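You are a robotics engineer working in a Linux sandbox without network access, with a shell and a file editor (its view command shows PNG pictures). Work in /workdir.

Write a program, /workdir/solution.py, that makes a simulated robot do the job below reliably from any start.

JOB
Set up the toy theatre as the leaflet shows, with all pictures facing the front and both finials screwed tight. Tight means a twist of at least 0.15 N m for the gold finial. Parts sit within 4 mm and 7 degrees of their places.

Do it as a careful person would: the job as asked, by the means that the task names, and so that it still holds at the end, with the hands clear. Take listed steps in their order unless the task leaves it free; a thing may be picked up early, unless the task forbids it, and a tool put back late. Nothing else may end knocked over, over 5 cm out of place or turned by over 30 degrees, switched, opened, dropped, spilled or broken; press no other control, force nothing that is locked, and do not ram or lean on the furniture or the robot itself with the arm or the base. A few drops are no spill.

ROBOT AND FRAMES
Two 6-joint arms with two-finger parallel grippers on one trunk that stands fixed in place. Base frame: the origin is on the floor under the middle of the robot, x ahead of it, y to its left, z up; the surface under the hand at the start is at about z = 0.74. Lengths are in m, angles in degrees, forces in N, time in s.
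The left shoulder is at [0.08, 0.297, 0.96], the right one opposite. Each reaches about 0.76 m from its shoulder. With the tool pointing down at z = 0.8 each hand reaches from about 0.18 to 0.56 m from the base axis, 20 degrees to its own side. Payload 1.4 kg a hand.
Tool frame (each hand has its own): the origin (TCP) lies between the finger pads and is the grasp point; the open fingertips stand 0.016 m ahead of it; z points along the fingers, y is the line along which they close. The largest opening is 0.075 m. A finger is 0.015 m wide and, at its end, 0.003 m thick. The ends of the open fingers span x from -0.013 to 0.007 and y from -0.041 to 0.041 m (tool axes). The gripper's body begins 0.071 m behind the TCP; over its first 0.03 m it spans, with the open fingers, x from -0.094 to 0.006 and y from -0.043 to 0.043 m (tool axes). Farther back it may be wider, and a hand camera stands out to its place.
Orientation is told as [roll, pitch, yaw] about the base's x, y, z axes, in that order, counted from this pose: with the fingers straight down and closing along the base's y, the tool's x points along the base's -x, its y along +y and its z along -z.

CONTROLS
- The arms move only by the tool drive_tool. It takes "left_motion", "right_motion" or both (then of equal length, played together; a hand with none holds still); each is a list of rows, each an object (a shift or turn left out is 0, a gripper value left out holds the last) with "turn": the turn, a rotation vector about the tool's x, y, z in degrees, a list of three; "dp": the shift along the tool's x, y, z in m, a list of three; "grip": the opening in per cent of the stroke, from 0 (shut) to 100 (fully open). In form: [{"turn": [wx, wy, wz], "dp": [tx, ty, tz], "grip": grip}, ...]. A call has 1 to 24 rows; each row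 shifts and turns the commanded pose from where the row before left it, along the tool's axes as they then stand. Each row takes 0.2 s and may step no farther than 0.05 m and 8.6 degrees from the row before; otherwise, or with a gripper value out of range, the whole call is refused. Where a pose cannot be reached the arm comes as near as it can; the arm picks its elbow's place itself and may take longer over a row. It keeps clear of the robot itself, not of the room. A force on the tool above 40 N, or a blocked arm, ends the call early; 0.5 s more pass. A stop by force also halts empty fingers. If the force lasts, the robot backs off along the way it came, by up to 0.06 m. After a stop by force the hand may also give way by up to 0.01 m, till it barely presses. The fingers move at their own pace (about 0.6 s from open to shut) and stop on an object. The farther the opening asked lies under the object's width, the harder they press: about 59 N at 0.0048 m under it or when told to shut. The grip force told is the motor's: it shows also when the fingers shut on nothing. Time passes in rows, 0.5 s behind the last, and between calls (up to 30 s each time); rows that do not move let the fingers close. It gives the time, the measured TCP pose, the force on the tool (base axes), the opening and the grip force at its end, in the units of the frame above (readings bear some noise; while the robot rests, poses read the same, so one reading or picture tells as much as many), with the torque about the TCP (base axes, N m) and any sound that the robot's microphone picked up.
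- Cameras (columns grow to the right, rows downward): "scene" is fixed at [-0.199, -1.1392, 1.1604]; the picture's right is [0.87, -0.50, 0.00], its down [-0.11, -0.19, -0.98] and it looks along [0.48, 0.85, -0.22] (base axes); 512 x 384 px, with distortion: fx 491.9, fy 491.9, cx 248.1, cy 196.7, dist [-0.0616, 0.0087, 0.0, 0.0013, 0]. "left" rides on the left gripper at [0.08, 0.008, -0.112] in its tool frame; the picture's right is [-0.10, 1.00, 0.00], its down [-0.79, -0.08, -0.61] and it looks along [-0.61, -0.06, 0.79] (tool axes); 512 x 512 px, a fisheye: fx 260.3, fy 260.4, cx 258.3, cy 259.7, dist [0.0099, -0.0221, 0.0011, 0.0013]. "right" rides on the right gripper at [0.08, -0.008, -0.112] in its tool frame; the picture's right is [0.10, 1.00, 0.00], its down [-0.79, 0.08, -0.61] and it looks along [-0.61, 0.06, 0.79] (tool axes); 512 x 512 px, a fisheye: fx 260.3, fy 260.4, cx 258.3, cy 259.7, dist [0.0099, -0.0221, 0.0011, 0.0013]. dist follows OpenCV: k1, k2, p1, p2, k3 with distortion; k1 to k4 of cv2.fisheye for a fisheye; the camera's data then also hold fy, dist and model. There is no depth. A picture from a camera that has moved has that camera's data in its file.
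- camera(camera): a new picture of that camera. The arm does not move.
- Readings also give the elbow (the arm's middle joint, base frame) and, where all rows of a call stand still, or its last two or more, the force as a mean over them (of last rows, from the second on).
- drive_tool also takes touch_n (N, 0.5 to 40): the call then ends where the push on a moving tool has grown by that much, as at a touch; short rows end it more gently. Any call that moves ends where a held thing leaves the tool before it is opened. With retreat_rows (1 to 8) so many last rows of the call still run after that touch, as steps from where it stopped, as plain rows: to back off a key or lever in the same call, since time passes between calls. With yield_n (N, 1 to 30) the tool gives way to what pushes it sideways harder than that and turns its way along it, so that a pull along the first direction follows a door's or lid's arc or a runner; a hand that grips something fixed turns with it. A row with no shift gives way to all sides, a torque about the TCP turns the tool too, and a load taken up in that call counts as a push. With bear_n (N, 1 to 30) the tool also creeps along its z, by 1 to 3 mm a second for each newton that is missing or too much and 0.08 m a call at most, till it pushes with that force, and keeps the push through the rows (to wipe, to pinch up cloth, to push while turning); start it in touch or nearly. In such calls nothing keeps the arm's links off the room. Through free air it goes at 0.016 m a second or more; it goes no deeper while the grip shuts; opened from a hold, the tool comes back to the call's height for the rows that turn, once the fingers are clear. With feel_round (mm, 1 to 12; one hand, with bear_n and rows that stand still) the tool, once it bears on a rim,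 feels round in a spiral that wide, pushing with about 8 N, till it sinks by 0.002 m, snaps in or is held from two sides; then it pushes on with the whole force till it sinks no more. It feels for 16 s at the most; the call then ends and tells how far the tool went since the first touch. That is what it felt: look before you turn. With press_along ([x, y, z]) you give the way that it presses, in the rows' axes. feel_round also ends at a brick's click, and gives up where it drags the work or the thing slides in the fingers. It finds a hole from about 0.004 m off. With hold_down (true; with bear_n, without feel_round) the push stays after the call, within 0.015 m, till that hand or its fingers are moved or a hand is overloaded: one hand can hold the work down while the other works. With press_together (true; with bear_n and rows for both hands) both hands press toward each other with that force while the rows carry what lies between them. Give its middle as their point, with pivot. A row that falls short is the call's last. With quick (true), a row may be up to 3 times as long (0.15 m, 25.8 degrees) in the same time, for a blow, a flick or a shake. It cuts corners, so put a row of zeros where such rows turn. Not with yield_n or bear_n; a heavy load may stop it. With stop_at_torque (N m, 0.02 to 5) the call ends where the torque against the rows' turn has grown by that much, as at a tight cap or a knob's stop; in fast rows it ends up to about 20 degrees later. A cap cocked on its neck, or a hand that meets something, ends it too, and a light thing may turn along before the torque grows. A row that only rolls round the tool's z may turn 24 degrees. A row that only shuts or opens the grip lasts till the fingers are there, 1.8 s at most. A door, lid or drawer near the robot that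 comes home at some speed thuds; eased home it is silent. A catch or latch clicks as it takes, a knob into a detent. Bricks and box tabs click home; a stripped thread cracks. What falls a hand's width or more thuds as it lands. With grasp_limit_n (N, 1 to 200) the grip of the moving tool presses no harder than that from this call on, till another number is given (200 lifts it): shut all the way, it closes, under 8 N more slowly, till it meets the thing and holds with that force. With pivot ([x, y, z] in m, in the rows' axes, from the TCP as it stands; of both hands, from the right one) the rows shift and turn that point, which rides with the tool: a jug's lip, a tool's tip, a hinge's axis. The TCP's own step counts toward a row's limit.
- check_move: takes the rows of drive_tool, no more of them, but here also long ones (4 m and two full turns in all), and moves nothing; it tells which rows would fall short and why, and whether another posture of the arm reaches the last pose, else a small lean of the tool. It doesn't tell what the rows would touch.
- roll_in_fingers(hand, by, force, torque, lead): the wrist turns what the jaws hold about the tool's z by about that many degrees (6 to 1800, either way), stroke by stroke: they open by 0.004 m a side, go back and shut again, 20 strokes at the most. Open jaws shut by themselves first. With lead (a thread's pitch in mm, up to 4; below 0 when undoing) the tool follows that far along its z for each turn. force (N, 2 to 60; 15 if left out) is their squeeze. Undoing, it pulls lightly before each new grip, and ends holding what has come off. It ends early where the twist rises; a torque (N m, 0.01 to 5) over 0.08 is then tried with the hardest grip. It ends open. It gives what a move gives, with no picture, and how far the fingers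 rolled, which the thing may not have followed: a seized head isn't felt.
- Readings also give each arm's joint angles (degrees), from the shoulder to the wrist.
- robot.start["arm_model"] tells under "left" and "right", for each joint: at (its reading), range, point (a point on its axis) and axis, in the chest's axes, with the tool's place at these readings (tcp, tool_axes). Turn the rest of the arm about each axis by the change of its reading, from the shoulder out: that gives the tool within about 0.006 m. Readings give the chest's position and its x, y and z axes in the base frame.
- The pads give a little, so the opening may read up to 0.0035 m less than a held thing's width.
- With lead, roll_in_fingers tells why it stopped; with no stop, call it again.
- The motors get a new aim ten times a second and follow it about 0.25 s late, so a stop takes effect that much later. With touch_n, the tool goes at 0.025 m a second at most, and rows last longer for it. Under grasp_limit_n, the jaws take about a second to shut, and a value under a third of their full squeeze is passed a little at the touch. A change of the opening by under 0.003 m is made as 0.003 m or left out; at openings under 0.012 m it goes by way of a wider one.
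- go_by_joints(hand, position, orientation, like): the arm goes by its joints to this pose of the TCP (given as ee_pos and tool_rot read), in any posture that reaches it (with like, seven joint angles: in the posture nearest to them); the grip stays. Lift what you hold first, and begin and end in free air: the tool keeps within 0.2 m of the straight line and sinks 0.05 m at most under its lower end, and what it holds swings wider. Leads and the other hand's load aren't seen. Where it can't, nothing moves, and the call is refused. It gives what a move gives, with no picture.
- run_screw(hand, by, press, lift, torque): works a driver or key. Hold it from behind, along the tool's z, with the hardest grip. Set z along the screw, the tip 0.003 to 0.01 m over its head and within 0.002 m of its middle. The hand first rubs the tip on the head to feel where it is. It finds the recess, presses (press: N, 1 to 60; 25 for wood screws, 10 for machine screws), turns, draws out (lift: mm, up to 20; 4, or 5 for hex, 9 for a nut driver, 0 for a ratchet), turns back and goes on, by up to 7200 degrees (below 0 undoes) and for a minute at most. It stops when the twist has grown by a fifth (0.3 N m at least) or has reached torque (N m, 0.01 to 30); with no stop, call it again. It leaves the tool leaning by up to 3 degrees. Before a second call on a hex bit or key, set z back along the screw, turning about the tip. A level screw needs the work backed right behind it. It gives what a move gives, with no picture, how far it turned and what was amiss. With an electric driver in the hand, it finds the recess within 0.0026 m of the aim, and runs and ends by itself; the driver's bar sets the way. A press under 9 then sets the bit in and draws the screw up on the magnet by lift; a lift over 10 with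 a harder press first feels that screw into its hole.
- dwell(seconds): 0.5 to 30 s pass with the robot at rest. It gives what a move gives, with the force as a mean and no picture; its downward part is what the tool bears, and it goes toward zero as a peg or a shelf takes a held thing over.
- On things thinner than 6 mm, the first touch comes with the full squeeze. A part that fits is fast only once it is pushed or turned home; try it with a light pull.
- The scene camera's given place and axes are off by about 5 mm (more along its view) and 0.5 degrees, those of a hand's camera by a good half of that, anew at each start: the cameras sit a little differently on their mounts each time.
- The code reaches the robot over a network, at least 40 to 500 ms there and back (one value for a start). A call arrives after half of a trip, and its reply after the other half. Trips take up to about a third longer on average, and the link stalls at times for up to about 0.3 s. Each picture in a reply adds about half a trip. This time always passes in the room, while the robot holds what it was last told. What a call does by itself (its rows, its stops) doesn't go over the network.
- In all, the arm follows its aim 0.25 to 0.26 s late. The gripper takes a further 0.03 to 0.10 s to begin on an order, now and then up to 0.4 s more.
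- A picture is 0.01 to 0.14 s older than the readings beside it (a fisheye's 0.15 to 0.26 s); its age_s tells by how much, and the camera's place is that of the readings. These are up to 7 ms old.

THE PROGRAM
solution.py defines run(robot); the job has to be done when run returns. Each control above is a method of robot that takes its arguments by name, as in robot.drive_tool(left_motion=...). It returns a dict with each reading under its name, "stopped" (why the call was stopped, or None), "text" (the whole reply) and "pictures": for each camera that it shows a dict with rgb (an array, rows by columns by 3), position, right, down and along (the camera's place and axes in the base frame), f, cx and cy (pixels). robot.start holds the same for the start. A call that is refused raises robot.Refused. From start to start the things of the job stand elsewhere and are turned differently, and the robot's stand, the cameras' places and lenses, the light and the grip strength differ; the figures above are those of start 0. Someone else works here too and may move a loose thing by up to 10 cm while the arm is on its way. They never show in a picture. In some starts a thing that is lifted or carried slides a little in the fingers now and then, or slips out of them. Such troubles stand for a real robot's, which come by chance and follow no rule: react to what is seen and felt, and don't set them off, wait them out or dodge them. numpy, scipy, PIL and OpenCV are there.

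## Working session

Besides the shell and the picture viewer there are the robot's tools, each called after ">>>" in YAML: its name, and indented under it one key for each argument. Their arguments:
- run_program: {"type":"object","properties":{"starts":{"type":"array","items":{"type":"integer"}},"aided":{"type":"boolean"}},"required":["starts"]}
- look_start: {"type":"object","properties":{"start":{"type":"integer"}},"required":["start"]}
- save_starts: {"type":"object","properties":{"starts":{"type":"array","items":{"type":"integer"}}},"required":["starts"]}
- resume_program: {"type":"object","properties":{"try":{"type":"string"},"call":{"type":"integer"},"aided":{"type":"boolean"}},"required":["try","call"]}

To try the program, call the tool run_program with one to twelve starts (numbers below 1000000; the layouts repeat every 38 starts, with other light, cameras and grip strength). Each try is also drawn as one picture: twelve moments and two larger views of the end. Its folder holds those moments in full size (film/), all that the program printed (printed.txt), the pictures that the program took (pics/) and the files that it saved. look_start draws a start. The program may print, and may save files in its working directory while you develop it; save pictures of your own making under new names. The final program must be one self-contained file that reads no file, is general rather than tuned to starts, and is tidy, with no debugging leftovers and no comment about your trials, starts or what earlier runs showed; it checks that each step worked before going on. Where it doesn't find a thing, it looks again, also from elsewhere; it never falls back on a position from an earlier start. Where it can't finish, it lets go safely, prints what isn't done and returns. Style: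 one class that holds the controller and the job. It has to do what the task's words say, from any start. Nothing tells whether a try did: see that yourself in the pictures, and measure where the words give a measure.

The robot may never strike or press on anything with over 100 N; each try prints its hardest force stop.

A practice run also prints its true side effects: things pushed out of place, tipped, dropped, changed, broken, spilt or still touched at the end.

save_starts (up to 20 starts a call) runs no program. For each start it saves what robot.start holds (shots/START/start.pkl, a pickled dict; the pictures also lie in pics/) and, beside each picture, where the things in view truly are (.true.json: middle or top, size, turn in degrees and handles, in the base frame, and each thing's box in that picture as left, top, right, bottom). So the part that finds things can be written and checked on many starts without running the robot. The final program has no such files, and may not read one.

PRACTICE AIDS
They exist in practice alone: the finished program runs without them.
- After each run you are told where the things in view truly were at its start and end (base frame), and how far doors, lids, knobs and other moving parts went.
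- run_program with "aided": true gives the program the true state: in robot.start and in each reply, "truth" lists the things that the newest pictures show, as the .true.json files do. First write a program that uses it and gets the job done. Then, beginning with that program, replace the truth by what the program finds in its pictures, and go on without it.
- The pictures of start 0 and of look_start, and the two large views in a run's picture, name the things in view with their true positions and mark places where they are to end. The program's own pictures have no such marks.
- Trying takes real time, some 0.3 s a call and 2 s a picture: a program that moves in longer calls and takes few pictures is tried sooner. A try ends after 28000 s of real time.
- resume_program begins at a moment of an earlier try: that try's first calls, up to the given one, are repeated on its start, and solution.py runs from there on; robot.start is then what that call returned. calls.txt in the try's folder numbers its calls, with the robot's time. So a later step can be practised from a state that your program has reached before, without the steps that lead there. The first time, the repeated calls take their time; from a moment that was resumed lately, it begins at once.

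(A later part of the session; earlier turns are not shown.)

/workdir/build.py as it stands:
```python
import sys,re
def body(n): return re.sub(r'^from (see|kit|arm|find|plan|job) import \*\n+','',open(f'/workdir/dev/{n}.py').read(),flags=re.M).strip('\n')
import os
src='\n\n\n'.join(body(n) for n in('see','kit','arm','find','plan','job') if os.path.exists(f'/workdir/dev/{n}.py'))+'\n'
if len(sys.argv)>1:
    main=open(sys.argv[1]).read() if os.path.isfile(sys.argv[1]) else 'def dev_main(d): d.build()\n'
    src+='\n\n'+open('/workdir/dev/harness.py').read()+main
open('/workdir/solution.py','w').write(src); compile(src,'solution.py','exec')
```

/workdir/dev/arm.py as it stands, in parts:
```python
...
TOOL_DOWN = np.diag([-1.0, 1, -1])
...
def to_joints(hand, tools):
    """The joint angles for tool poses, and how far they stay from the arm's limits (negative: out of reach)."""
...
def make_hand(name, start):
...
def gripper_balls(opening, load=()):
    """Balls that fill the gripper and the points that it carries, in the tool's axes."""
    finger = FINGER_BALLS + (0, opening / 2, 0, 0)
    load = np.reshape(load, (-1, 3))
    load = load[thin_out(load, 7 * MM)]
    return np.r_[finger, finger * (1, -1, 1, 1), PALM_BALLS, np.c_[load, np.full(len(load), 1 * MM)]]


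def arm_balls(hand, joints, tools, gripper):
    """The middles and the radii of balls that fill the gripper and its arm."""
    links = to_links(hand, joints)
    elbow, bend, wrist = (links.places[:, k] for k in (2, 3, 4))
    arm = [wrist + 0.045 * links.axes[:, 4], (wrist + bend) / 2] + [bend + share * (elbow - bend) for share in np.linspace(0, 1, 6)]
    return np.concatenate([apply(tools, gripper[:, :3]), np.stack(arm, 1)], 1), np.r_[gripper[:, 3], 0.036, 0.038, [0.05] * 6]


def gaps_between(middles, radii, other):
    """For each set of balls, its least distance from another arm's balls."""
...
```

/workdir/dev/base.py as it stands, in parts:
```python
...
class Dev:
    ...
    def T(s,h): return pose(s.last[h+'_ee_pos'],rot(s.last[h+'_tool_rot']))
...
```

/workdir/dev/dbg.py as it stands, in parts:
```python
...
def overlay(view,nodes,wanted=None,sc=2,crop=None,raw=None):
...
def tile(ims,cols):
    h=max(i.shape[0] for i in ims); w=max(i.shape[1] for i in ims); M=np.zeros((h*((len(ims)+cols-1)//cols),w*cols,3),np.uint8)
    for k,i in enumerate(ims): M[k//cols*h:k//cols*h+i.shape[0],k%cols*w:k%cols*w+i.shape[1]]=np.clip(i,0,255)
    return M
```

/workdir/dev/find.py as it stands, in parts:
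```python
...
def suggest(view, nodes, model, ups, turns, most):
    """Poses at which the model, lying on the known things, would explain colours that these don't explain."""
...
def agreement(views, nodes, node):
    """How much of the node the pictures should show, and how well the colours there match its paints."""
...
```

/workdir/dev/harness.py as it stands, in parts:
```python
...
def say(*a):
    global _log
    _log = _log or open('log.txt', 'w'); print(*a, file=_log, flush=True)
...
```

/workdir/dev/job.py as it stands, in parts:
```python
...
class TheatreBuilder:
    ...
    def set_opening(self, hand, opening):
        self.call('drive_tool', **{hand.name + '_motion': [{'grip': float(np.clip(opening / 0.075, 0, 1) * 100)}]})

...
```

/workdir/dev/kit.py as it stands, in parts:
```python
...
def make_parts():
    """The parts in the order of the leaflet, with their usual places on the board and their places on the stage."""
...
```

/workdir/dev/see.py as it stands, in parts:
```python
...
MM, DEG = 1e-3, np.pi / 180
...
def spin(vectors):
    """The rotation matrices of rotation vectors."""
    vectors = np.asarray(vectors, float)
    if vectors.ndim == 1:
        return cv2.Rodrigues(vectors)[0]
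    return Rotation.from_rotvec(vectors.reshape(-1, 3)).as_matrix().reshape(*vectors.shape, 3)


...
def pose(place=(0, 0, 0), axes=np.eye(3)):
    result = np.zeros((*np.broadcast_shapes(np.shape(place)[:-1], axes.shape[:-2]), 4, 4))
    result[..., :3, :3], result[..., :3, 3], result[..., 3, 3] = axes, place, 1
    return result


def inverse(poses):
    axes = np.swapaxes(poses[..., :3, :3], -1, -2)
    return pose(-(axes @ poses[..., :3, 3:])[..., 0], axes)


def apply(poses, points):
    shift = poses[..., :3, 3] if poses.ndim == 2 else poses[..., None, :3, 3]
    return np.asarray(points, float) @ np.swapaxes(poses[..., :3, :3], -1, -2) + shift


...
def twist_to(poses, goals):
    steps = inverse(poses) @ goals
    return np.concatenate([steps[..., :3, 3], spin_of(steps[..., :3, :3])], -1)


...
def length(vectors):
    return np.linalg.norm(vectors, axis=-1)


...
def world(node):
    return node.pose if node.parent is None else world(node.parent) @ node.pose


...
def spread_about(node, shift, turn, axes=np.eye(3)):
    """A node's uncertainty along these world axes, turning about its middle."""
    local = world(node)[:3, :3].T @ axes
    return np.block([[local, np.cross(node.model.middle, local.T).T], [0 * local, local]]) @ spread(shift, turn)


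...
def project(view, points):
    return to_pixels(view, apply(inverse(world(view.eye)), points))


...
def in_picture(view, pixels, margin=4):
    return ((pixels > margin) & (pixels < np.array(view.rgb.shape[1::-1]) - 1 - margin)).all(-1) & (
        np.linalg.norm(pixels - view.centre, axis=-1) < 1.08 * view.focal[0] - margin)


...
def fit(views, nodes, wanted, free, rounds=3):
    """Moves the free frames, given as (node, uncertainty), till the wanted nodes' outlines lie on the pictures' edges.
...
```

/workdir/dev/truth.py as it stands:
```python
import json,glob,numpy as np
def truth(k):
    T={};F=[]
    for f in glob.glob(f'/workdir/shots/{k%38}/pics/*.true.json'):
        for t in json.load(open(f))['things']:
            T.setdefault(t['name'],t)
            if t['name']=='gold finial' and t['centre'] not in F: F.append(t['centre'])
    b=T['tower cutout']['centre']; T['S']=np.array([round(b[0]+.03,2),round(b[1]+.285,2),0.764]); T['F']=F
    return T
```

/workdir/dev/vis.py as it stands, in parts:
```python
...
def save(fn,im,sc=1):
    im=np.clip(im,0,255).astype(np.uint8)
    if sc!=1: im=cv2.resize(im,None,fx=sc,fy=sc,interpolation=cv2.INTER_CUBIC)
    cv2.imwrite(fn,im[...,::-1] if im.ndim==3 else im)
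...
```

View /workdir/tmp/a.png

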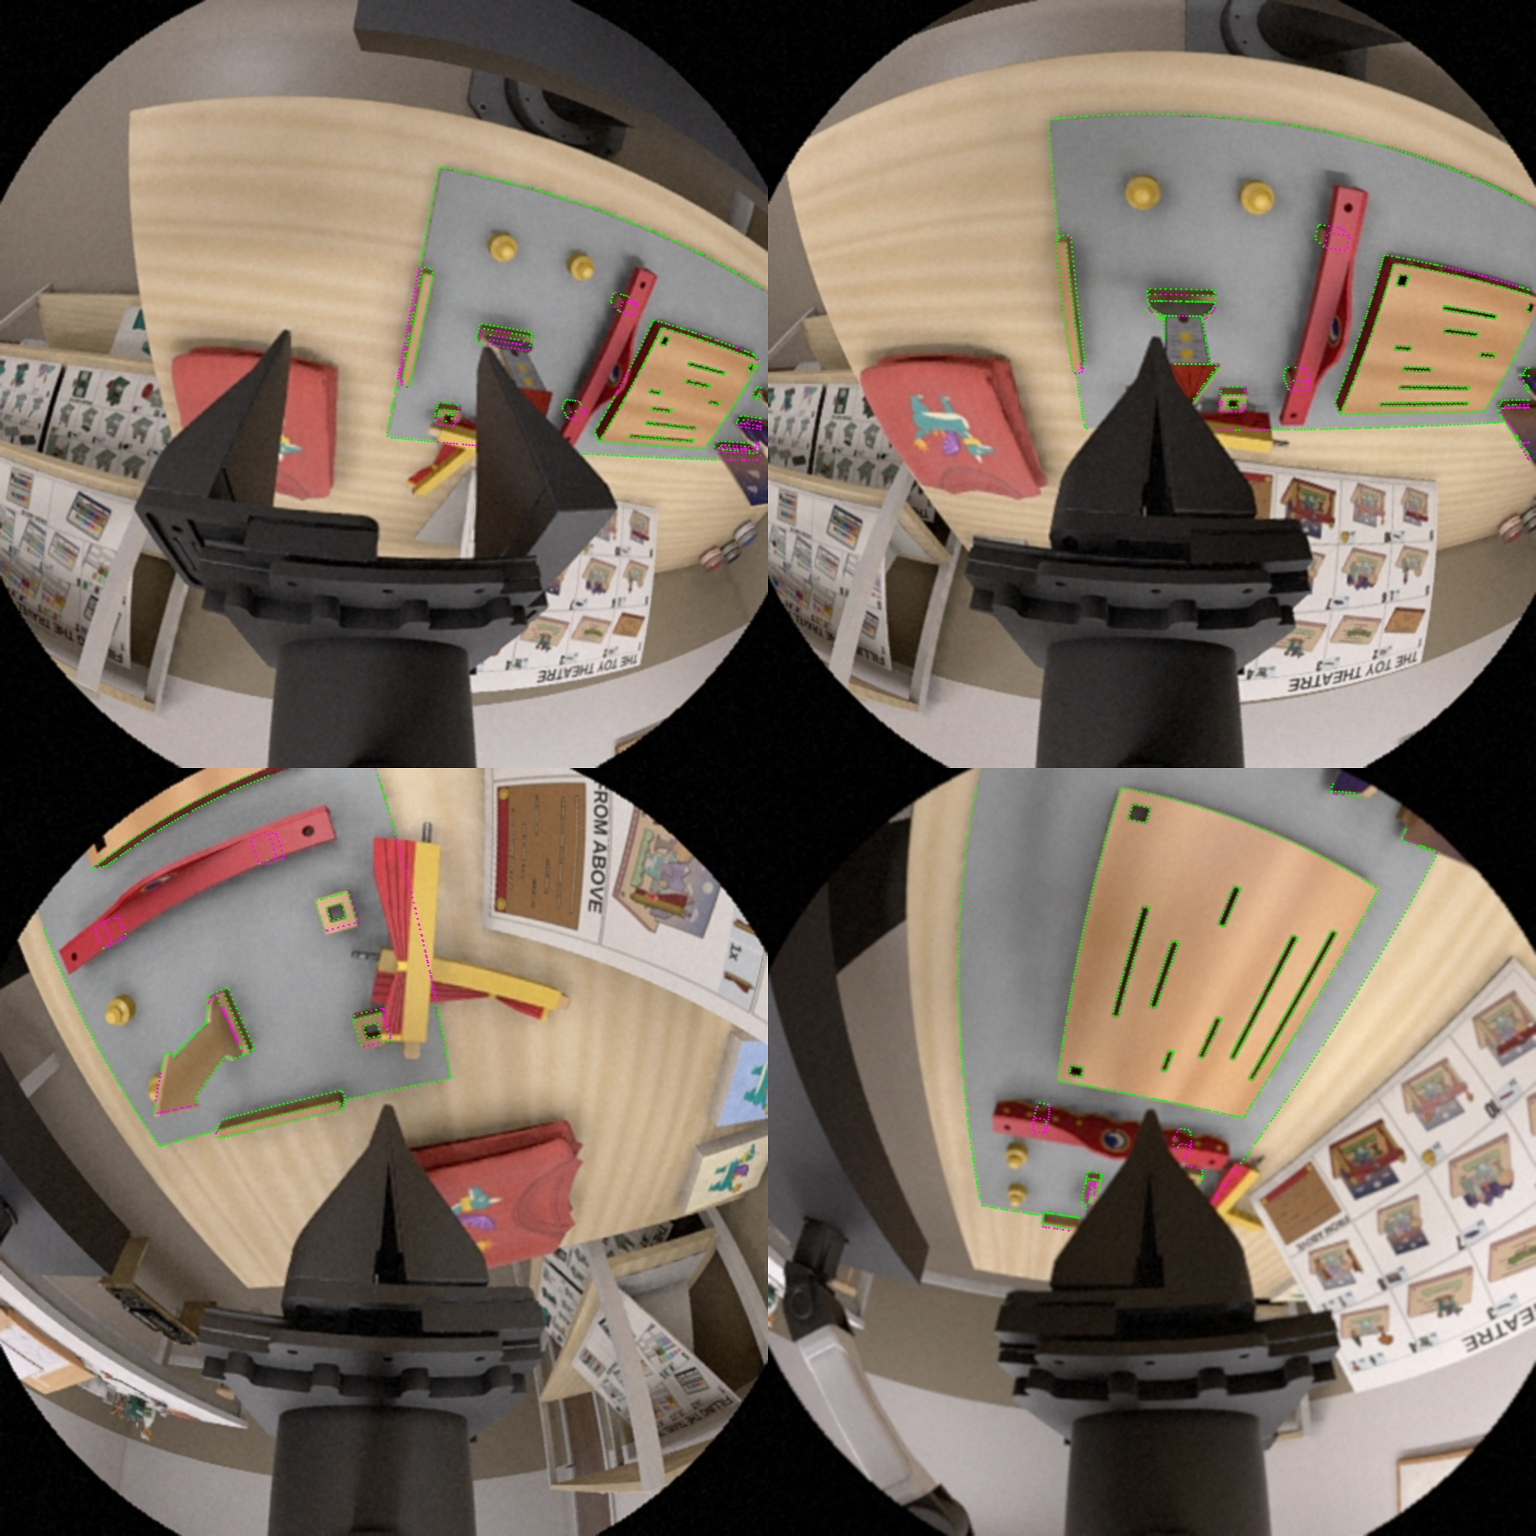

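```bash
cd /workdir && cat > tmp/s1.py <<'E'
import sys,pickle,time; sys.path.insert(0,'/workdir/dev')
from job import *
from dbg import *
from truth import truth
for k in (4,5,7,12,15,17,19,25,29,33,36,37):
    st=pickle.load(open(f'/workdir/runs/012_start{k}/state_008.pkl','rb')); T=truth(k)
    print(k,T['S'],twist_to(pose(T['S']),st['board'].pose)*K, twist_to(np.eye(4),st['stage'].pose)*K, [ (np.round((np.array(T[n]['centre'])-T['S'])*1e3),T[n]['yaw'],T[n]['tilt']) for n in('left curtain post','right curtain post','theatre arch') if n in T])
E
python tmp/s1.py | sed 's/array//g'
```

```text
4 [ 0.52 -0.08  0.76] [ 3.11  9.88 -0.    0.    0.    2.75] [ 0.11 -0.16  0.    0.    0.    0.02] [(([ 127., -341.,   -8.]), 174.0, 90), (([  95., -260.,  -10.]), -66.0, 90), (([-184.,    7.,   -4.]), 74.0, 40)]
5 [ 0.52 -0.08  0.76] [-7.41  9.06  0.    0.    0.    2.21] [ 0.21 -0.15  0.    0.    0.    0.  ] [(([ 133., -313.,  -12.]), -160.0, 87), (([ -33., -420.,   -3.]), -67.0, 90), (([-176., -124.,   -4.]), -92.0, 21)]
7 [0.37 0.02 0.76] [-1.07  0.3  -0.    0.    0.   -0.35] [ 0.3  -0.43  0.    0.    0.   -0.01] [(([  75., -243.,   65.]), -91.0, 0), (([  50., -250.,   14.]), 73.0, 81), (([ -25., -170.,   10.]), -180.0, 0)]
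12 [0.52 0.02 0.76] [-11.11   7.65  -0.     0.     0.     1.06] [ 0.05 -0.27  0.    0.    0.    0.  ] [(([  75., -243.,   65.]), -90.0, 0), (([ -20., -361.,    3.]), 103.0, 95), (([ -25., -170.,   10.]), -180.0, 0)]
15 [ 0.47 -0.03  0.76] [-0.37  1.12 -0.    0.    0.   -0.  ] [ 0.15 -0.03  0.    0.    0.    0.  ] [(([-167., -123.,  -10.]), -61.0, 90), (([  -4., -372.,    6.]), -138.0, 90), (([ -25., -170.,   10.]), 180.0, 0)]
17 [ 0.47 -0.08  0.76] [ 5.79 12.06 -0.    0.    0.    0.67] [0.07 0.06 0.   0.   0.   0.02] [(([-159.,  -92.,  -10.]), 137.0, 90), (([ 185., -356.,  -13.]), -96.0, 93), (([ -25., -170.,   10.]), -180.0, 0)]
19 [ 0.52 -0.08  0.76] [ -7.48 -12.76  -0.     0.     0.    -2.8 ] [-0.01 -0.08  0.    0.    0.    0.02] [(([  96., -421.,   -5.]), 69.0, 82), (([  52., -279.,   -7.]), -14.0, 84), (([ -25., -170.,   10.]), -180.0, 0)]
25 [ 0.47 -0.03  0.76] [-1.21  3.51 -0.    0.    0.    0.35] [ 0.06 -0.19  0.    0.    0.    0.02] [(([-168., -161.,   -9.]), -23.0, 94), (([-163., -381.,  -10.]), -36.0, 94), (([ -25., -170.,   10.]), 180.0, 0)]
29 [ 0.42 -0.08  0.76] [-2.64 -4.   -0.    0.    0.   -0.23] [-0.   -0.33  0.    0.    0.    0.  ] [(([141.,  34., -13.]), -13.0, 88), (([  64., -306.,   -6.]), -76.0, 85), (([ -25., -170.,   10.]), 180.0, 0)]
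33 [0.42 0.02 0.76] [ 1.03 -2.5  -0.    0.    0.   -0.58] [ 0.44 -0.2   0.    0.    0.    0.01] [(([ 146., -307.,  -11.]), -114.0, 87), (([  89., -258.,    6.]), -100.0, 80), (([ -25., -170.,   10.]), -180.0, 0)]
36 [0.57 0.02 0.76] [-6.87  3.95 -0.    0.    0.    0.84] [ 0.03 -0.07  0.    0.    0.    0.02] [(([  75., -243.,   65.]), -90.0, 0), (([-198., -373.,  -13.]), 170.0, 90), (([-156.,    7.,   -3.]), -82.0, 35)]
37 [ 0.47 -0.03  0.76] [ 1.12 -0.27 -0.    0.    0.   -0.09] [-0.04  0.1   0.    0.    0.    0.03] [(([-37., -51.,  21.]), 117.0, 90), (([ 116., -259.,   -5.]), 131.0, 95), (([ -25., -170.,   10.]), -180.0, 0)]
```

```bash
cd /workdir && cat > tmp/s2.py <<'E'
import sys,pickle,time; sys.path.insert(0,'/workdir/dev')
from job import *
from dbg import *
from dbg import _ if False else overlay
E
cat > tmp/s2.py <<'E'
import sys,pickle,time; sys.path.insert(0,'/workdir/dev')
from job import *
from dbg import *
from truth import truth
ims=[]
for k in map(int,sys.argv[1:]):
    st=pickle.load(open(f'/workdir/runs/012_start{k}/state_008.pkl','rb')); T=truth(k)
    views=st['views']; parts=make_parts(); board=st['board']
    base=[board,st['stage'],st['table']]
    for p in parts[:7]: p.parent,p.pose=board,p.homes[0]
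    known=base+parts[:7]
    print('=====',k)
    for p,tn in ((parts[9],'theatre arch'),(parts[7],'left curtain post'),(parts[8],'right curtain post'),(parts[10],None)):
        t=time.time()
        tc=[np.array(T[tn]['centre'])-T['S']] if tn else [np.array(c)-T['S'] for c in T['F']]
        c=[(1,world(board)@h) for h in p.homes]
        for v in views: c+=suggest(v,known,p.model,p.ups,np.arange(0,360,10)*DEG if p.kind!='finial' else [0],4)
        t1=time.time()-t
        print(p.name,'true',[np.round(x*1e3) for x in tc],len(c),f'{t1:.1f}s')
        for sc,place in c:
            p.parent,p.pose=board,inverse(world(board))@place
            t=time.time()
            r=fit(views,known+[p],[p],[(p,spread_about(p,(5,5,4),(7,7,6)))])
            r=fit(views,known+[p],[p],[(p,spread_about(p,2,3))],rounds=2)
            a=agreement(views,known+[p],p)
            m=apply(p.pose,p.model.middle)
            print(f'   {sc:.2f} n={r.count[p.name]:4d} sh={r.share[p.name]:.2f} seen={a[0]:.2f} col={a[1]:.2f} d={min(length(m-x) for x in tc)*1e3:.0f} up={p.pose[2,:3]} {time.time()-t:.1f}s')
        p.parent=None
E
python tmp/s2.py 4 33
```

```text
===== 4
arch true [array([-184.,    7.,   -4.])] 13 5.0s
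   1.00 n= 564 sh=0.01 seen=0.94 col=0.02 d=237 up=[ 0.   -0.01  1.  ] 0.4s
   0.37 n= 347 sh=0.69 seen=0.88 col=0.44 d=0 up=[-0.65 -0.04  0.76] 0.2s
   0.36 n= 332 sh=0.60 seen=0.91 col=0.46 d=12 up=[-0.58  0.01  0.82] 0.2s
   0.34 n= 315 sh=0.41 seen=0.81 col=0.45 d=10 up=[0.97 0.01 0.26] 0.2s
   0.26 n= 361 sh=0.52 seen=0.86 col=0.41 d=31 up=[ 0.99 -0.03  0.1 ] 0.2s
   0.14 n= 299 sh=0.36 seen=0.74 col=0.24 d=547 up=[-0.98 -0.14  0.1 ] 0.2s
   0.14 n= 328 sh=0.30 seen=0.86 col=0.27 d=565 up=[ 1.   -0.02  0.08] 0.2s
   0.12 n= 358 sh=0.32 seen=0.86 col=0.27 d=578 up=[ 1.   -0.04  0.09] 0.2s
   0.11 n= 342 sh=0.34 seen=0.93 col=0.25 d=544 up=[ 0.62 -0.04 -0.79] 0.2s
   0.35 n= 342 sh=0.68 seen=0.88 col=0.44 d=0 up=[-0.65 -0.04  0.76] 0.2s
   0.33 n= 334 sh=0.63 seen=0.91 col=0.44 d=13 up=[-0.58  0.03  0.82] 0.2s
   0.29 n= 300 sh=0.41 seen=0.79 col=0.45 d=9 up=[0.97 0.06 0.22] 0.2s
   0.25 n= 360 sh=0.49 seen=0.90 col=0.40 d=32 up=[0.99 0.08 0.07] 0.2s
left post true [array([ 127., -341.,   -8.])] 12 2.1s
   1.00 n= 376 sh=0.14 seen=0.95 col=0.15 d=125 up=[-0.2  -0.13  0.97] 0.2s
   0.25 n= 387 sh=0.59 seen=0.87 col=0.59 d=5 up=[ 0.98 -0.2  -0.01] 0.2s
   0.23 n= 386 sh=0.51 seen=0.79 col=0.40 d=5 up=[ 0.14 -0.99 -0.04] 0.2s
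   0.18 n= 291 sh=0.50 seen=0.95 col=0.50 d=28 up=[0.98 0.2  0.02] 0.2s
   0.15 n= 466 sh=0.54 seen=0.91 col=0.49 d=16 up=[-0.92  0.39  0.01] 0.2s
   0.43 n= 349 sh=0.53 seen=0.81 col=0.57 d=7 up=[ 0.99 -0.1  -0.01] 0.2s
   0.39 n= 443 sh=0.48 seen=0.95 col=0.44 d=86 up=[0.96 0.25 0.12] 0.2s
   0.30 n= 468 sh=0.54 seen=0.90 col=0.50 d=16 up=[-0.92  0.39  0.01] 0.2s
   0.29 n= 501 sh=0.58 seen=0.96 col=0.45 d=87 up=[-1.   -0.03  0.  ] 0.2s
   0.18 n= 299 sh=0.39 seen=0.78 col=0.52 d=27 up=[ 1.   -0.02  0.  ] 0.2s
   0.14 n= 389 sh=0.24 seen=0.94 col=0.29 d=72 up=[1.   0.   0.02] 0.2s
   0.12 n= 505 sh=0.57 seen=0.93 col=0.45 d=87 up=[-1.   -0.03  0.  ] 0.2s
right post true [array([  95., -260.,  -10.])] 13 2.2s
   1.00 n= 391 sh=0.08 seen=0.76 col=0.08 d=94 up=[ 0.1  -0.02  0.99] 0.2s
   0.27 n= 459 sh=0.62 seen=0.92 col=0.53 d=89 up=[-1.    0.09 -0.  ] 0.2s
   0.17 n= 294 sh=0.54 seen=0.85 col=0.51 d=103 up=[ 0.98 -0.22  0.  ] 0.2s
   0.15 n= 414 sh=0.47 seen=0.74 col=0.38 d=97 up=[0.05 0.99 0.08] 0.2s
   0.13 n= 308 sh=0.20 seen=0.81 col=0.19 d=90 up=[-0.02  0.98  0.22] 0.2s
   0.34 n= 482 sh=0.75 seen=0.93 col=0.52 d=1 up=[-1.    0.01 -0.  ] 0.2s
   0.30 n= 446 sh=0.67 seen=0.87 col=0.56 d=90 up=[-0.94 -0.35 -0.01] 0.2s
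   0.25 n= 455 sh=0.40 seen=0.95 col=0.45 d=58 up=[-1.    0.1  -0.02] 0.2s
   0.20 n= 405 sh=0.41 seen=0.69 col=0.30 d=109 up=[0.  1.  0.1] 0.2s
   0.22 n= 488 sh=0.75 seen=0.93 col=0.52 d=1 up=[-1.    0.02 -0.  ] 0.2s
   0.17 n= 455 sh=0.51 seen=0.95 col=0.48 d=73 up=[-0.99  0.15 -0.02] 0.2s
   0.11 n= 305 sh=0.35 seen=0.91 col=0.46 d=84 up=[ 0.98 -0.2   0.02] 0.2s
   0.10 n= 427 sh=0.44 seen=0.67 col=0.36 d=93 up=[0.04 0.99 0.1 ] 0.2s
left finial true [array([-147., -181.,   -5.]), array([-133., -297.,   -5.])] 5 0.4s
   0.67 n=  78 sh=0.97 seen=0.97 col=0.57 d=2 up=[0.05 0.   1.  ] 0.2s
   0.58 n= 127 sh=0.95 seen=0.93 col=0.55 d=1 up=[0.   0.01 1.  ] 0.1s
   0.51 n=  82 sh=0.95 seen=0.91 col=0.61 d=2 up=[ 0.03 -0.01  1.  ] 0.1s
   0.49 n= 127 sh=0.94 seen=0.96 col=0.54 d=2 up=[-0.01  0.01  1.  ] 0.1s
   0.46 n=  69 sh=0.14 seen=0.91 col=0.37 d=268 up=[0.01 0.   1.  ] 0.1s
===== 33
arch true [array([ -25., -170.,   10.])] 13 5.0s
   1.00 n= 536 sh=0.88 seen=0.92 col=0.46 d=1 up=[-0.01 -0.    1.  ] 0.2s
   0.38 n= 513 sh=0.36 seen=0.88 col=0.38 d=12 up=[-0.5  -0.06  0.86] 0.2s
   0.38 n= 541 sh=0.60 seen=0.93 col=0.43 d=3 up=[-0.57 -0.    0.82] 0.2s
   0.32 n= 603 sh=0.42 seen=0.85 col=0.41 d=16 up=[ 0.96  0.   -0.29] 0.2s
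   0.30 n= 543 sh=0.43 seen=0.96 col=0.42 d=8 up=[ 0.48  0.02 -0.88] 0.2s
   0.50 n= 547 sh=0.59 seen=0.94 col=0.43 d=3 up=[-0.57  0.    0.82] 0.2s
   0.48 n= 525 sh=0.41 seen=0.90 col=0.41 d=10 up=[-0.43 -0.02  0.9 ] 0.2s
   0.39 n= 582 sh=0.44 seen=0.85 col=0.40 d=16 up=[1.   0.   0.09] 0.2s
   0.39 n= 581 sh=0.39 seen=0.88 col=0.39 d=23 up=[ 0.96  0.   -0.27] 0.2s
   0.23 n= 510 sh=0.53 seen=0.94 col=0.44 d=9 up=[ 0.01 -0.   -1.  ] 0.3s
   0.17 n= 594 sh=0.45 seen=0.87 col=0.42 d=12 up=[ 0.99 -0.01  0.14] 0.2s
   0.17 n= 312 sh=0.23 seen=0.71 col=0.25 d=187 up=[ 0.99  0.12 -0.04] 0.2s
   0.17 n= 524 sh=0.43 seen=0.92 col=0.41 d=11 up=[ 0.55  0.1  -0.83] 0.2s
left post true [array([ 146., -307.,  -11.])] 8 2.0s
   1.00 n= 225 sh=0.09 seen=0.91 col=0.13 d=122 up=[ 0.03 -0.05  1.  ] 0.2s
   0.10 n= 405 sh=0.46 seen=0.90 col=0.47 d=59 up=[-1.   -0.01  0.  ] 0.2s
   0.40 n= 356 sh=0.60 seen=0.90 col=0.47 d=60 up=[ 0.98  0.04 -0.18] 0.2s
   0.34 n= 259 sh=0.66 seen=0.92 col=0.53 d=2 up=[ 0.99 -0.08  0.12] 0.2s
   0.29 n= 262 sh=0.49 seen=0.94 col=0.49 d=11 up=[ 0.26 -0.97  0.02] 0.2s
   0.27 n= 437 sh=0.48 seen=0.95 col=0.46 d=59 up=[-0.99  0.01  0.15] 0.2s
   0.23 n= 312 sh=0.12 seen=0.74 col=0.31 d=44 up=[ 1.   -0.01 -0.  ] 0.3s
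   0.14 n= 356 sh=0.26 seen=0.94 col=0.34 d=26 up=[-1.    0.03 -0.04] 0.2s
right post true [array([  89., -258.,    6.])] 9 2.2s
   1.00 n= 117 sh=0.04 seen=0.84 col=0.05 d=80 up=[-0.02 -0.13  0.99] 0.2s
   0.11 n= 440 sh=0.16 seen=0.89 col=0.32 d=34 up=[ 0.11  0.99 -0.1 ] 0.2s
   0.10 n= 296 sh=0.36 seen=0.79 col=0.44 d=36 up=[ 1.   -0.05  0.06] 0.2s
   0.37 n= 450 sh=0.71 seen=0.96 col=0.53 d=23 up=[-0.97  0.07 -0.24] 0.2s
   0.27 n= 239 sh=0.59 seen=0.87 col=0.49 d=80 up=[-1.   -0.01 -0.05] 0.1s
   0.25 n= 351 sh=0.52 seen=0.93 col=0.46 d=29 up=[ 0.99 -0.06  0.1 ] 0.2s
   0.25 n= 390 sh=0.19 seen=0.90 col=0.36 d=73 up=[0.07 1.   0.05] 0.2s
   0.20 n= 432 sh=0.52 seen=0.93 col=0.49 d=28 up=[-1.   -0.06 -0.06] 0.2s
   0.15 n= 369 sh=0.13 seen=0.88 col=0.32 d=52 up=[ 1.    0.03 -0.05] 0.2s
left finial true [array([-120., -235.,   -5.]), array([-120., -315.,   -5.])] 5 0.4s
   0.69 n=  90 sh=0.90 seen=0.95 col=0.61 d=2 up=[ 0.04 -0.03  1.  ] 0.1s
   0.60 n= 119 sh=0.94 seen=0.96 col=0.57 d=2 up=[-0.01 -0.03  1.  ] 0.1s
   0.48 n= 121 sh=0.95 seen=0.93 col=0.57 d=2 up=[-0.01 -0.03  1.  ] 0.1s
   0.41 n=  88 sh=0.95 seen=0.96 col=0.62 d=2 up=[ 0.06 -0.05  1.  ] 0.1s
   0.40 n= 121 sh=0.94 seen=0.91 col=0.58 d=2 up=[-0.01 -0.03  1.  ] 0.1s
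```

```bash
cd /workdir && cat > tmp/s3.py <<'E'
import sys,pickle,time; sys.path.insert(0,'/workdir/dev')
from job import *
from dbg import *
from truth import truth
out={}
ims=[]
for k in map(int,sys.argv[1:]):
    st=pickle.load(open(f'/workdir/runs/012_start{k}/state_008.pkl','rb')); T=truth(k)
    views=st['views']; parts=make_parts(); board=st['board']
    base=[board,st['stage'],st['table']]
    for p in parts[:7]: p.parent,p.pose=board,p.homes[0]
    known=base+parts[:7]
    for p,tn in ((parts[9],'theatre arch'),(parts[7],'left curtain post'),(parts[8],'right curtain post')):
        tc=np.array(T[tn]['centre'])-T['S']
        c=[(1,world(board)@h) for h in p.homes]
        for v in views: c+=suggest(v,known,p.model,p.ups,np.arange(0,360,10)*DEG,4)
        best=[]
        for sc,place in c:
            p.parent,p.pose=board,inverse(world(board))@place
            if length(apply(p.pose,p.model.middle)-tc)>0.05: continue
            r=fit(views,known+[p],[p],[(p,spread_about(p,(5,5,4),(7,7,6)))])
            r=fit(views,known+[p],[p],[(p,spread_about(p,2,3))],rounds=2)
            best.append((r.share[p.name],p.pose))
        if not best: p.parent=None; print(k,p.name,'none'); continue
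        s,p.pose=max(best,key=lambda e:e[0]); known=known+[p]
        print(k,p.name,round(s,2),(apply(p.pose,p.model.middle)-tc)*1e3,p.pose[2,:3])
    out[k]=(views,known)
    for p in known[10:]:
        for v in views:
            px=project(v,apply(world(p),p.model.skin))
            if in_picture(v,px).mean()<0.8: continue
            c=np.clip((px.min(0)+px.max(0))/2,80,432).astype(int)
            if np.ptp(px,axis=0).max()>90: ims.append(overlay(v,known,[p],3,(c[0]-80,c[1]-80,c[0]+80,c[1]+80)))
pickle.dump(out,open('/workdir/tmp/s3.pkl','wb'))
save('/workdir/tmp/a.png',tile(ims[:12],4))
E
cat dev/vis.py | grep -A4 "def save"; python tmp/s3.py 4 12
```

```text
def save(fn,im,sc=1):
    im=np.clip(im,0,255).astype(np.uint8)
    if sc!=1: im=cv2.resize(im,None,fx=sc,fy=sc,interpolation=cv2.INTER_CUBIC)
    cv2.imwrite(fn,im[...,::-1] if im.ndim==3 else im)
def grid(im,x0,y0,step,major=10,flipx=1,flipy=1):
4 arch 0.69 [-0.27  0.02  0.26] [-0.65 -0.04  0.76]
4 left post 0.59 [ 1.03 -2.46 -4.67] [ 0.98 -0.2  -0.01]
4 right post 0.79 [-0.17 -0.38 -0.35] [-1.    0.02 -0.  ]
12 arch 0.88 [-0.06 -0.02  0.34] [-0.02  0.01  1.  ]
12 left post 0.86 [0.54 0.41 0.52] [ 0.   -0.01  1.  ]
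12 right post 0.69 [-0.04  0.28  0.42] [ 0.91  0.4  -0.09]
```

View /workdir/tmp/a.png

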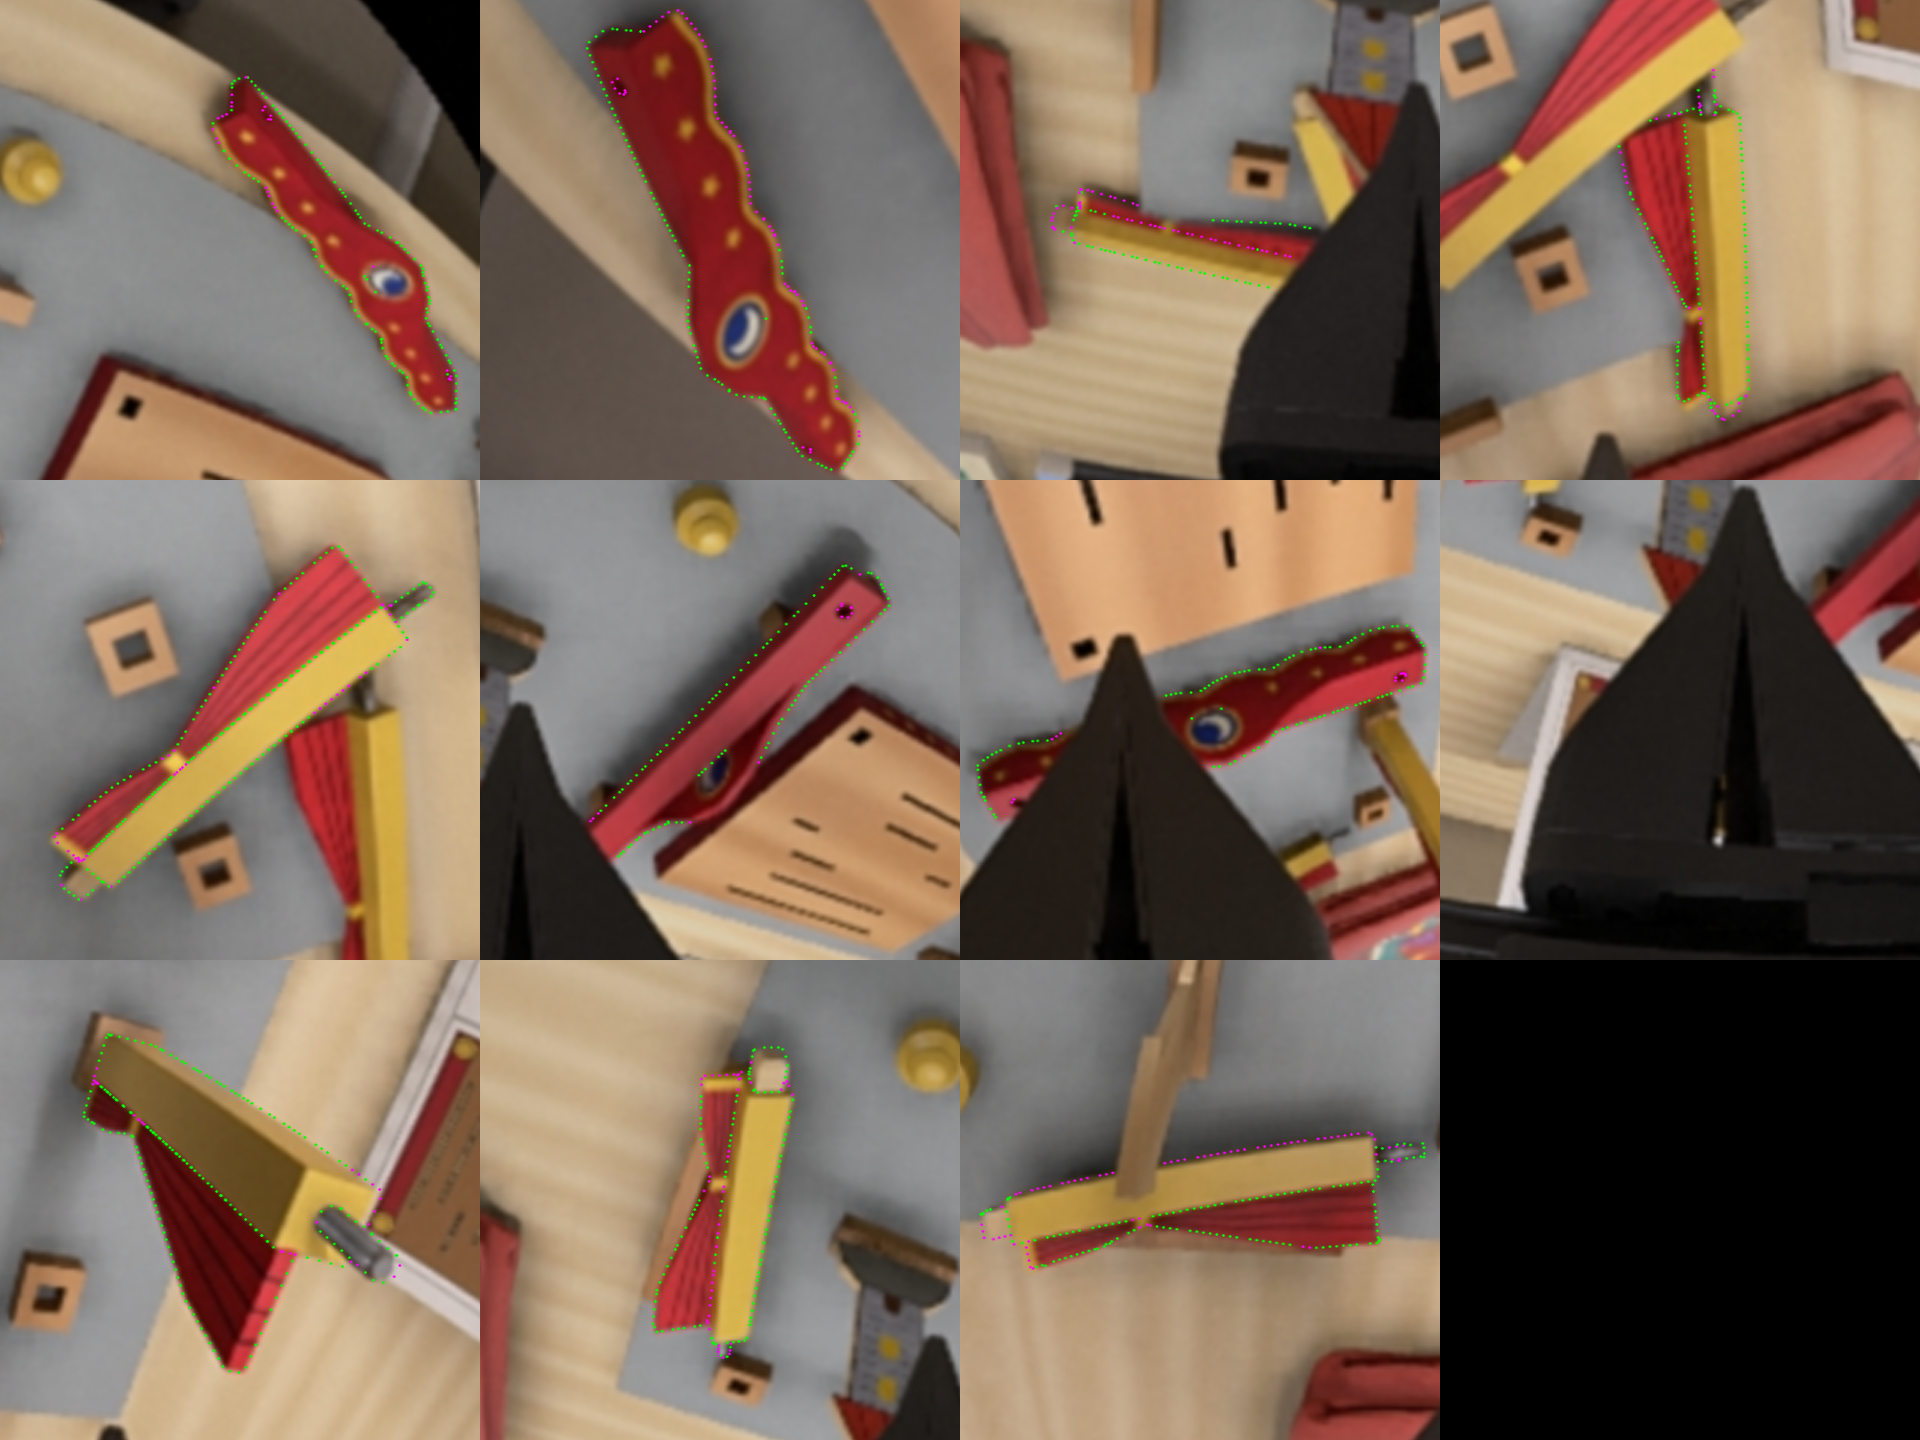

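```bash
cd /workdir && python - <<'E'
import pickle,sys,numpy as np
s=pickle.load(open('shots/0/start.pkl','rb'))
for j in s['arm_model']['left']['joints'] if 'joints' in s['arm_model']['left'] else s['arm_model']['left'].items(): print(j)
sys.path.insert(0,'dev')
from truth import truth
from collections import Counter
print(sorted(Counter(tuple(truth(k)['S'][:2].tolist()) for k in range(38)).items()))
E
cat > tmp/r1.py <<'E'
import sys; sys.path.insert(0,'/workdir/dev')
from job import *
import pickle
st=pickle.load(open('/workdir/shots/0/start.pkl','rb')); L=make_hand('left',st); R=make_hand('right',st)
np.set_printoptions(precision=0,suppress=True,linewidth=200)
tilts=np.arange(-105,106,15)
print(tilts)
for sx,sy in((.47,.07),(.52,.02),(.52,-.08),(.52,-.13),(.57,.02)):
  for nm,pos in(('sky rack',(sx+.089,sy+.25,.746+.12)),('mountain rack',(sx+.031,sy+.25,.746+.07)),('sky goal',(sx+.07,sy+.05,.754+.13))):
    for flip in(1,-1):
      for mis in (0,8):
        best=np.full(len(tilts),-999.)
        for a in np.arange(0,360,30)*DEG:
            M=spin(mis*DEG*np.array([0,np.cos(a),np.sin(a)]))
            T=pose(pos,M@spin(tilts[:,None]*DEG*X)@spin(flip*90*DEG*Z)@TOOL_DOWN)
            best=np.maximum(best,to_joints(L,T)[1]/DEG)
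        if best.max()>-10: print(sx,sy,nm,flip,mis,np.maximum(best,-9))
E
python tmp/r1.py
```

```text
('at', [8.43, 3.0, 0.0, 104.73, 72.01, 90.16, 8.43])
('range', [[-148.0, 173.0], [-88.0, 118.0], [0.0, 0.0], [2.0, 175.0], [-88.0, 88.0], [2.0, 178.0], [-118.0, 118.0]])
('point', [[0.06, 0.3, -0.0409], [0.0798, 0.297, 0.0], [0.0798, 0.297, 0.0], [0.0934, 0.295, 0.2636], [0.3424, 0.2581, 0.2462], [0.3818, 0.2523, 0.1724], [0.3429, 0.2582, 0.1369]])
('axis', [[0.0, 0.0, -1.0], [0.1466, 0.9892, 0.0], [0.0, 0.0, 0.0], [0.1466, 0.9892, 0.0], [0.1466, 0.9892, 0.0], [0.9892, -0.1466, 0.0045], [-0.0049, -0.0021, 1.0]])
('slides', [False, False, False, False, False, False, False])
('tcp', [0.2995, 0.2585, 0.0057])
('tool_axes', [[-1.0, 0.0, -0.0049], [0.0, 1.0, 0.0021], [0.0049, 0.0021, -1.0]])
[((0.37, -0.03), 2), ((0.37, 0.02), 1), ((0.42, -0.13), 1), ((0.42, -0.08), 2), ((0.42, -0.03), 1), ((0.42, 0.02), 2), ((0.47, -0.13), 2), ((0.47, -0.08), 3), ((0.47, -0.03), 7), ((0.47, 0.02), 4), ((0.52, -0.08), 5), ((0.52, 0.02), 5), ((0.52, 0.07), 2), ((0.57, 0.02), 1)]
[-105  -90  -75  -60  -45  -30  -15    0   15   30   45   60   75   90  105]
0.47 0.07 sky rack 1 0 [-9. -9. -9. -9. -9. -8.  2.  7.  8.  6. -1. -9. -9. -9. -9.]
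0.47 0.07 sky rack 1 8 [-9. -9. -9. -9. 10. 17. 22. 25. 27. 27. 23. 16. -9. -9. -9.]
0.47 0.07 sky rack -1 0 [-9. -9. -9. -9. -9. -0.  6.  8.  8.  4. -9. -9. -9. -9. -9.]
0.47 0.07 sky rack -1 8 [-9. -9. -9.  2. 15. 22. 25. 27. 27. 24. 20. 12. -9. -9. -9.]
0.47 0.07 mountain rack 1 0 [-9. -9. -9. -4. 14. 23. 29. 32. 31. 24. 16.  3. -9. -9. -9.]
0.47 0.07 mountain rack 1 8 [-9. -9. -9. 17. 31. 38. 42. 41. 38. 33. 27. 17. -3. -9. -9.]
0.47 0.07 mountain rack -1 0 [-9. -9. -9. -5.  9. 18. 25. 31. 32. 29. 22.  9. -9. -9. -9.]
0.47 0.07 mountain rack -1 8 [-9. -9. -9.  8. 20. 27. 34. 38. 41. 42. 39. 29.  8. -9. -9.]
0.47 0.07 sky goal 1 0 [-9. -9. 13. 25. 23. 20. 16.  4. -9. -9. -9. -9. -9. -9. -9.]
0.47 0.07 sky goal 1 8 [-9. -9. 13. 28. 28. 25. 20. 16.  9. -9. -9. -9. -9. -9. -9.]
0.47 0.07 sky goal -1 0 [-9. -0. 13. 29. 22. 12.  1. -9. -9. -9. -9. -9. -9. -9. -9.]
0.47 0.07 sky goal -1 8 [-9.  8. 17. 32. 43. 31. 19.  6. -7. -9. -9. -9. -9. -9. -9.]
0.52 0.02 sky rack 1 8 [-9. -9. -9. -9. -5. -2.  0. -0. -2. -5. -9. -9. -9. -9. -9.]
0.52 0.02 sky rack -1 8 [-9. -9. -9. -5. -1.  0. -0. -3. -6. -9. -9. -9. -9. -9. -9.]
0.52 0.02 mountain rack 1 0 [-9. -9. -9. -9.  8. 15. 19. 20. 18. 13.  1. -9. -9. -9. -9.]
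0.52 0.02 mountain rack 1 8 [-9. -9. -0. 19. 29. 35. 35. 34. 29. 26. 18.  6. -9. -9. -9.]
0.52 0.02 mountain rack -1 0 [-9. -9. -9.  1. 15. 19. 20. 17. 12.  4. -8. -9. -9. -9. -9.]
0.52 0.02 mountain rack -1 8 [-9. -9.  6. 22. 28. 34. 36. 36. 31. 23. 14. -4. -9. -9. -9.]
0.52 0.02 sky goal 1 0 [-9. -9.  5.  9.  2. -6. -9. -9. -9. -9. -9. -9. -9. -9. -9.]
0.52 0.02 sky goal 1 8 [-9. -9.  6. 15. 15. 10.  2. -9. -9. -9. -9. -9. -9. -9. -9.]
0.52 0.02 sky goal -1 0 [-9.  5. 15.  4. -8. -9. -9. -9. -9. -9. -9. -9. -9. -9. -9.]
0.52 0.02 sky goal -1 8 [-9. 13. 21. 26. 12. -2. -9. -9. -9. -9. -9. -9. -9. -9. -9.]
0.52 -0.08 sky rack 1 8 [-9. -9. 13. 12. 10.  7.  3. -4. -9. -9. -9. -9. -9. -9. -9.]
0.52 -0.08 sky rack -1 8 [-9.  2. 14. 13.  8.  1. -7. -9. -9. -9. -9. -9. -9. -9. -9.]
0.52 -0.08 mountain rack 1 0 [-9. -9.  9. 19. 24. 25. 22. 16.  7. -9. -9. -9. -9. -9. -9.]
0.52 -0.08 mountain rack 1 8 [-9. -9. 13. 28. 31. 31. 27. 23. 18. 10. -9. -9. -9. -9. -9.]
0.52 -0.08 mountain rack -1 0 [-9. -9. 13. 25. 25. 20. 13.  3. -8. -9. -9. -9. -9. -9. -9.]
0.52 -0.08 mountain rack -1 8 [-9.  2. 14. 29. 44. 40. 32. 21. 10. -4. -9. -9. -9. -9. -9.]
0.52 -0.08 sky goal 1 0 [-9. -9. -9. -4. -4. -9. -9. -9. -9. -9. -9. -9. -9. -9. -9.]
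0.52 -0.08 sky goal 1 8 [-9. -9. -3.  4.  3. -1. -9. -9. -9. -9. -9. -9. -9. -9. -9.]
0.52 -0.08 sky goal -1 0 [-0. 15. 17. -3. -9. -9. -9. -9. -9. -9. -9. -9. -9. -9. -9.]
0.52 -0.08 sky goal -1 8 [ 2. 24. 29. 16. -3. -9. -9. -9. -9. -9. -9. -9. -9. -9. -9.]
0.52 -0.13 sky rack 1 0 [-9. -9. -5. -6. -8. -9. -9. -9. -9. -9. -9. -9. -9. -9. -9.]
0.52 -0.13 sky rack 1 8 [-7. -9. 10. 14. 13.  8.  0. -9. -9. -9. -9. -9. -9. -9. -9.]
0.52 -0.13 sky rack -1 0 [-9. -1. -1. -7. -9. -9. -9. -9. -9. -9. -9. -9. -9. -9. -9.]
0.52 -0.13 sky rack -1 8 [-9.  8. 17. 17.  7. -3. -9. -9. -9. -9. -9. -9. -9. -9. -9.]
0.52 -0.13 mountain rack 1 0 [-9. -9. 13. 25. 23. 20. 17. 10. -5. -9. -9. -9. -9. -9. -9.]
0.52 -0.13 mountain rack 1 8 [-9. -9. 13. 25. 29. 25. 21. 16. 10. -1. -9. -9. -9. -9. -9.]
0.52 -0.13 mountain rack -1 0 [-9. -0. 13. 29. 25. 16.  6. -7. -9. -9. -9. -9. -9. -9. -9.]
0.52 -0.13 mountain rack -1 8 [-9.  8. 17. 32. 46. 36. 24. 10. -4. -9. -9. -9. -9. -9. -9.]
0.52 -0.13 sky goal 1 8 [-9. -9. -9. -3. -2. -9. -9. -9. -9. -9. -9. -9. -9. -9. -9.]
0.52 -0.13 sky goal -1 0 [ 7. 20. 10. -9. -9. -9. -9. -9. -9. -9. -9. -9. -9. -9. -9.]
0.52 -0.13 sky goal -1 8 [12. 29. 25.  6. -9. -9. -9. -9. -9. -9. -9. -9. -9. -9. -9.]
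0.57 0.02 mountain rack 1 0 [-9. -9. -9. -9. -9. -9. -9. -8. -9. -9. -9. -9. -9. -9. -9.]
0.57 0.02 mountain rack 1 8 [-9. -9. -9. -7.  2.  7. 11. 11. 10.  6. -1. -9. -9. -9. -9.]
0.57 0.02 mountain rack -1 0 [-9. -9. -9. -9. -9. -9. -8. -9. -9. -9. -9. -9. -9. -9. -9.]
0.57 0.02 mountain rack -1 8 [-9. -9. -9.  4.  9. 11. 11.  8.  4. -3. -9. -9. -9. -9. -9.]
0.57 0.02 sky goal 1 8 [-9. -9. -4.  3. -5. -9. -9. -9. -9. -9. -9. -9. -9. -9. -9.]
0.57 0.02 sky goal -1 0 [-9.  4. -9. -9. -9. -9. -9. -9. -9. -9. -9. -9. -9. -9. -9.]
0.57 0.02 sky goal -1 8 [ 2. 13. 14. -2. -9. -9. -9. -9. -9. -9. -9. -9. -9. -9. -9.]
```

```bash
cd /workdir
cat > tmp/m_guard.py <<'E'
def dev_main(d):
    def rows(h,T):
        t=twist_to(h.read,T); return [{'dp':t[:3].tolist(),'turn':(t[3:]/DEG).tolist(),'grip':30}]
    for h in d.hands: d.set_opening(h,0.02)
    M=np.array([0.38,0,0.97])
    for a,rl,rr,sep in ((45,0,0,Y),(45,-90,90,Y),(85,0,0,Y),(85,-90,0,Y),(45,0,0,Z),(45,0,0,X),(25,0,0,Y),(25,-90,90,Y)):
        for dist in (0.14,0.10,0.07,0.05,0.035,0.02):
            TL=pose(M+sep*dist/2,spin(-a*DEG*X)@spin(rl*DEG*Z)@TOOL_DOWN); TR=pose(M-sep*dist/2,spin(a*DEG*X)@spin(rr*DEG*Z)@TOOL_DOWN)
            jl,sl=to_joints(d.left,TL); jr,sr=to_joints(d.right,TR); g=gripper_balls(0.02)
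            gap=gaps_between(*arm_balls(d.left,jl[None],TL[None],g),arm_balls(d.right,jr[None],TR[None],g))
            try: r=d.robot.r.check_move(left_motion=rows(d.left,TL),right_motion=rows(d.right,TR)); tx=r['text']
            except Exception as e: tx='EXC '+str(e)
            say(a,rl,rr,sep,dist,f'spare {sl/DEG:.0f} {sr/DEG:.0f} gap {gap[0]*1e3:.0f}',tx[:300].replace('\n',' | '))
E
python build.py tmp/m_guard.py
```

```text
(no output)
```

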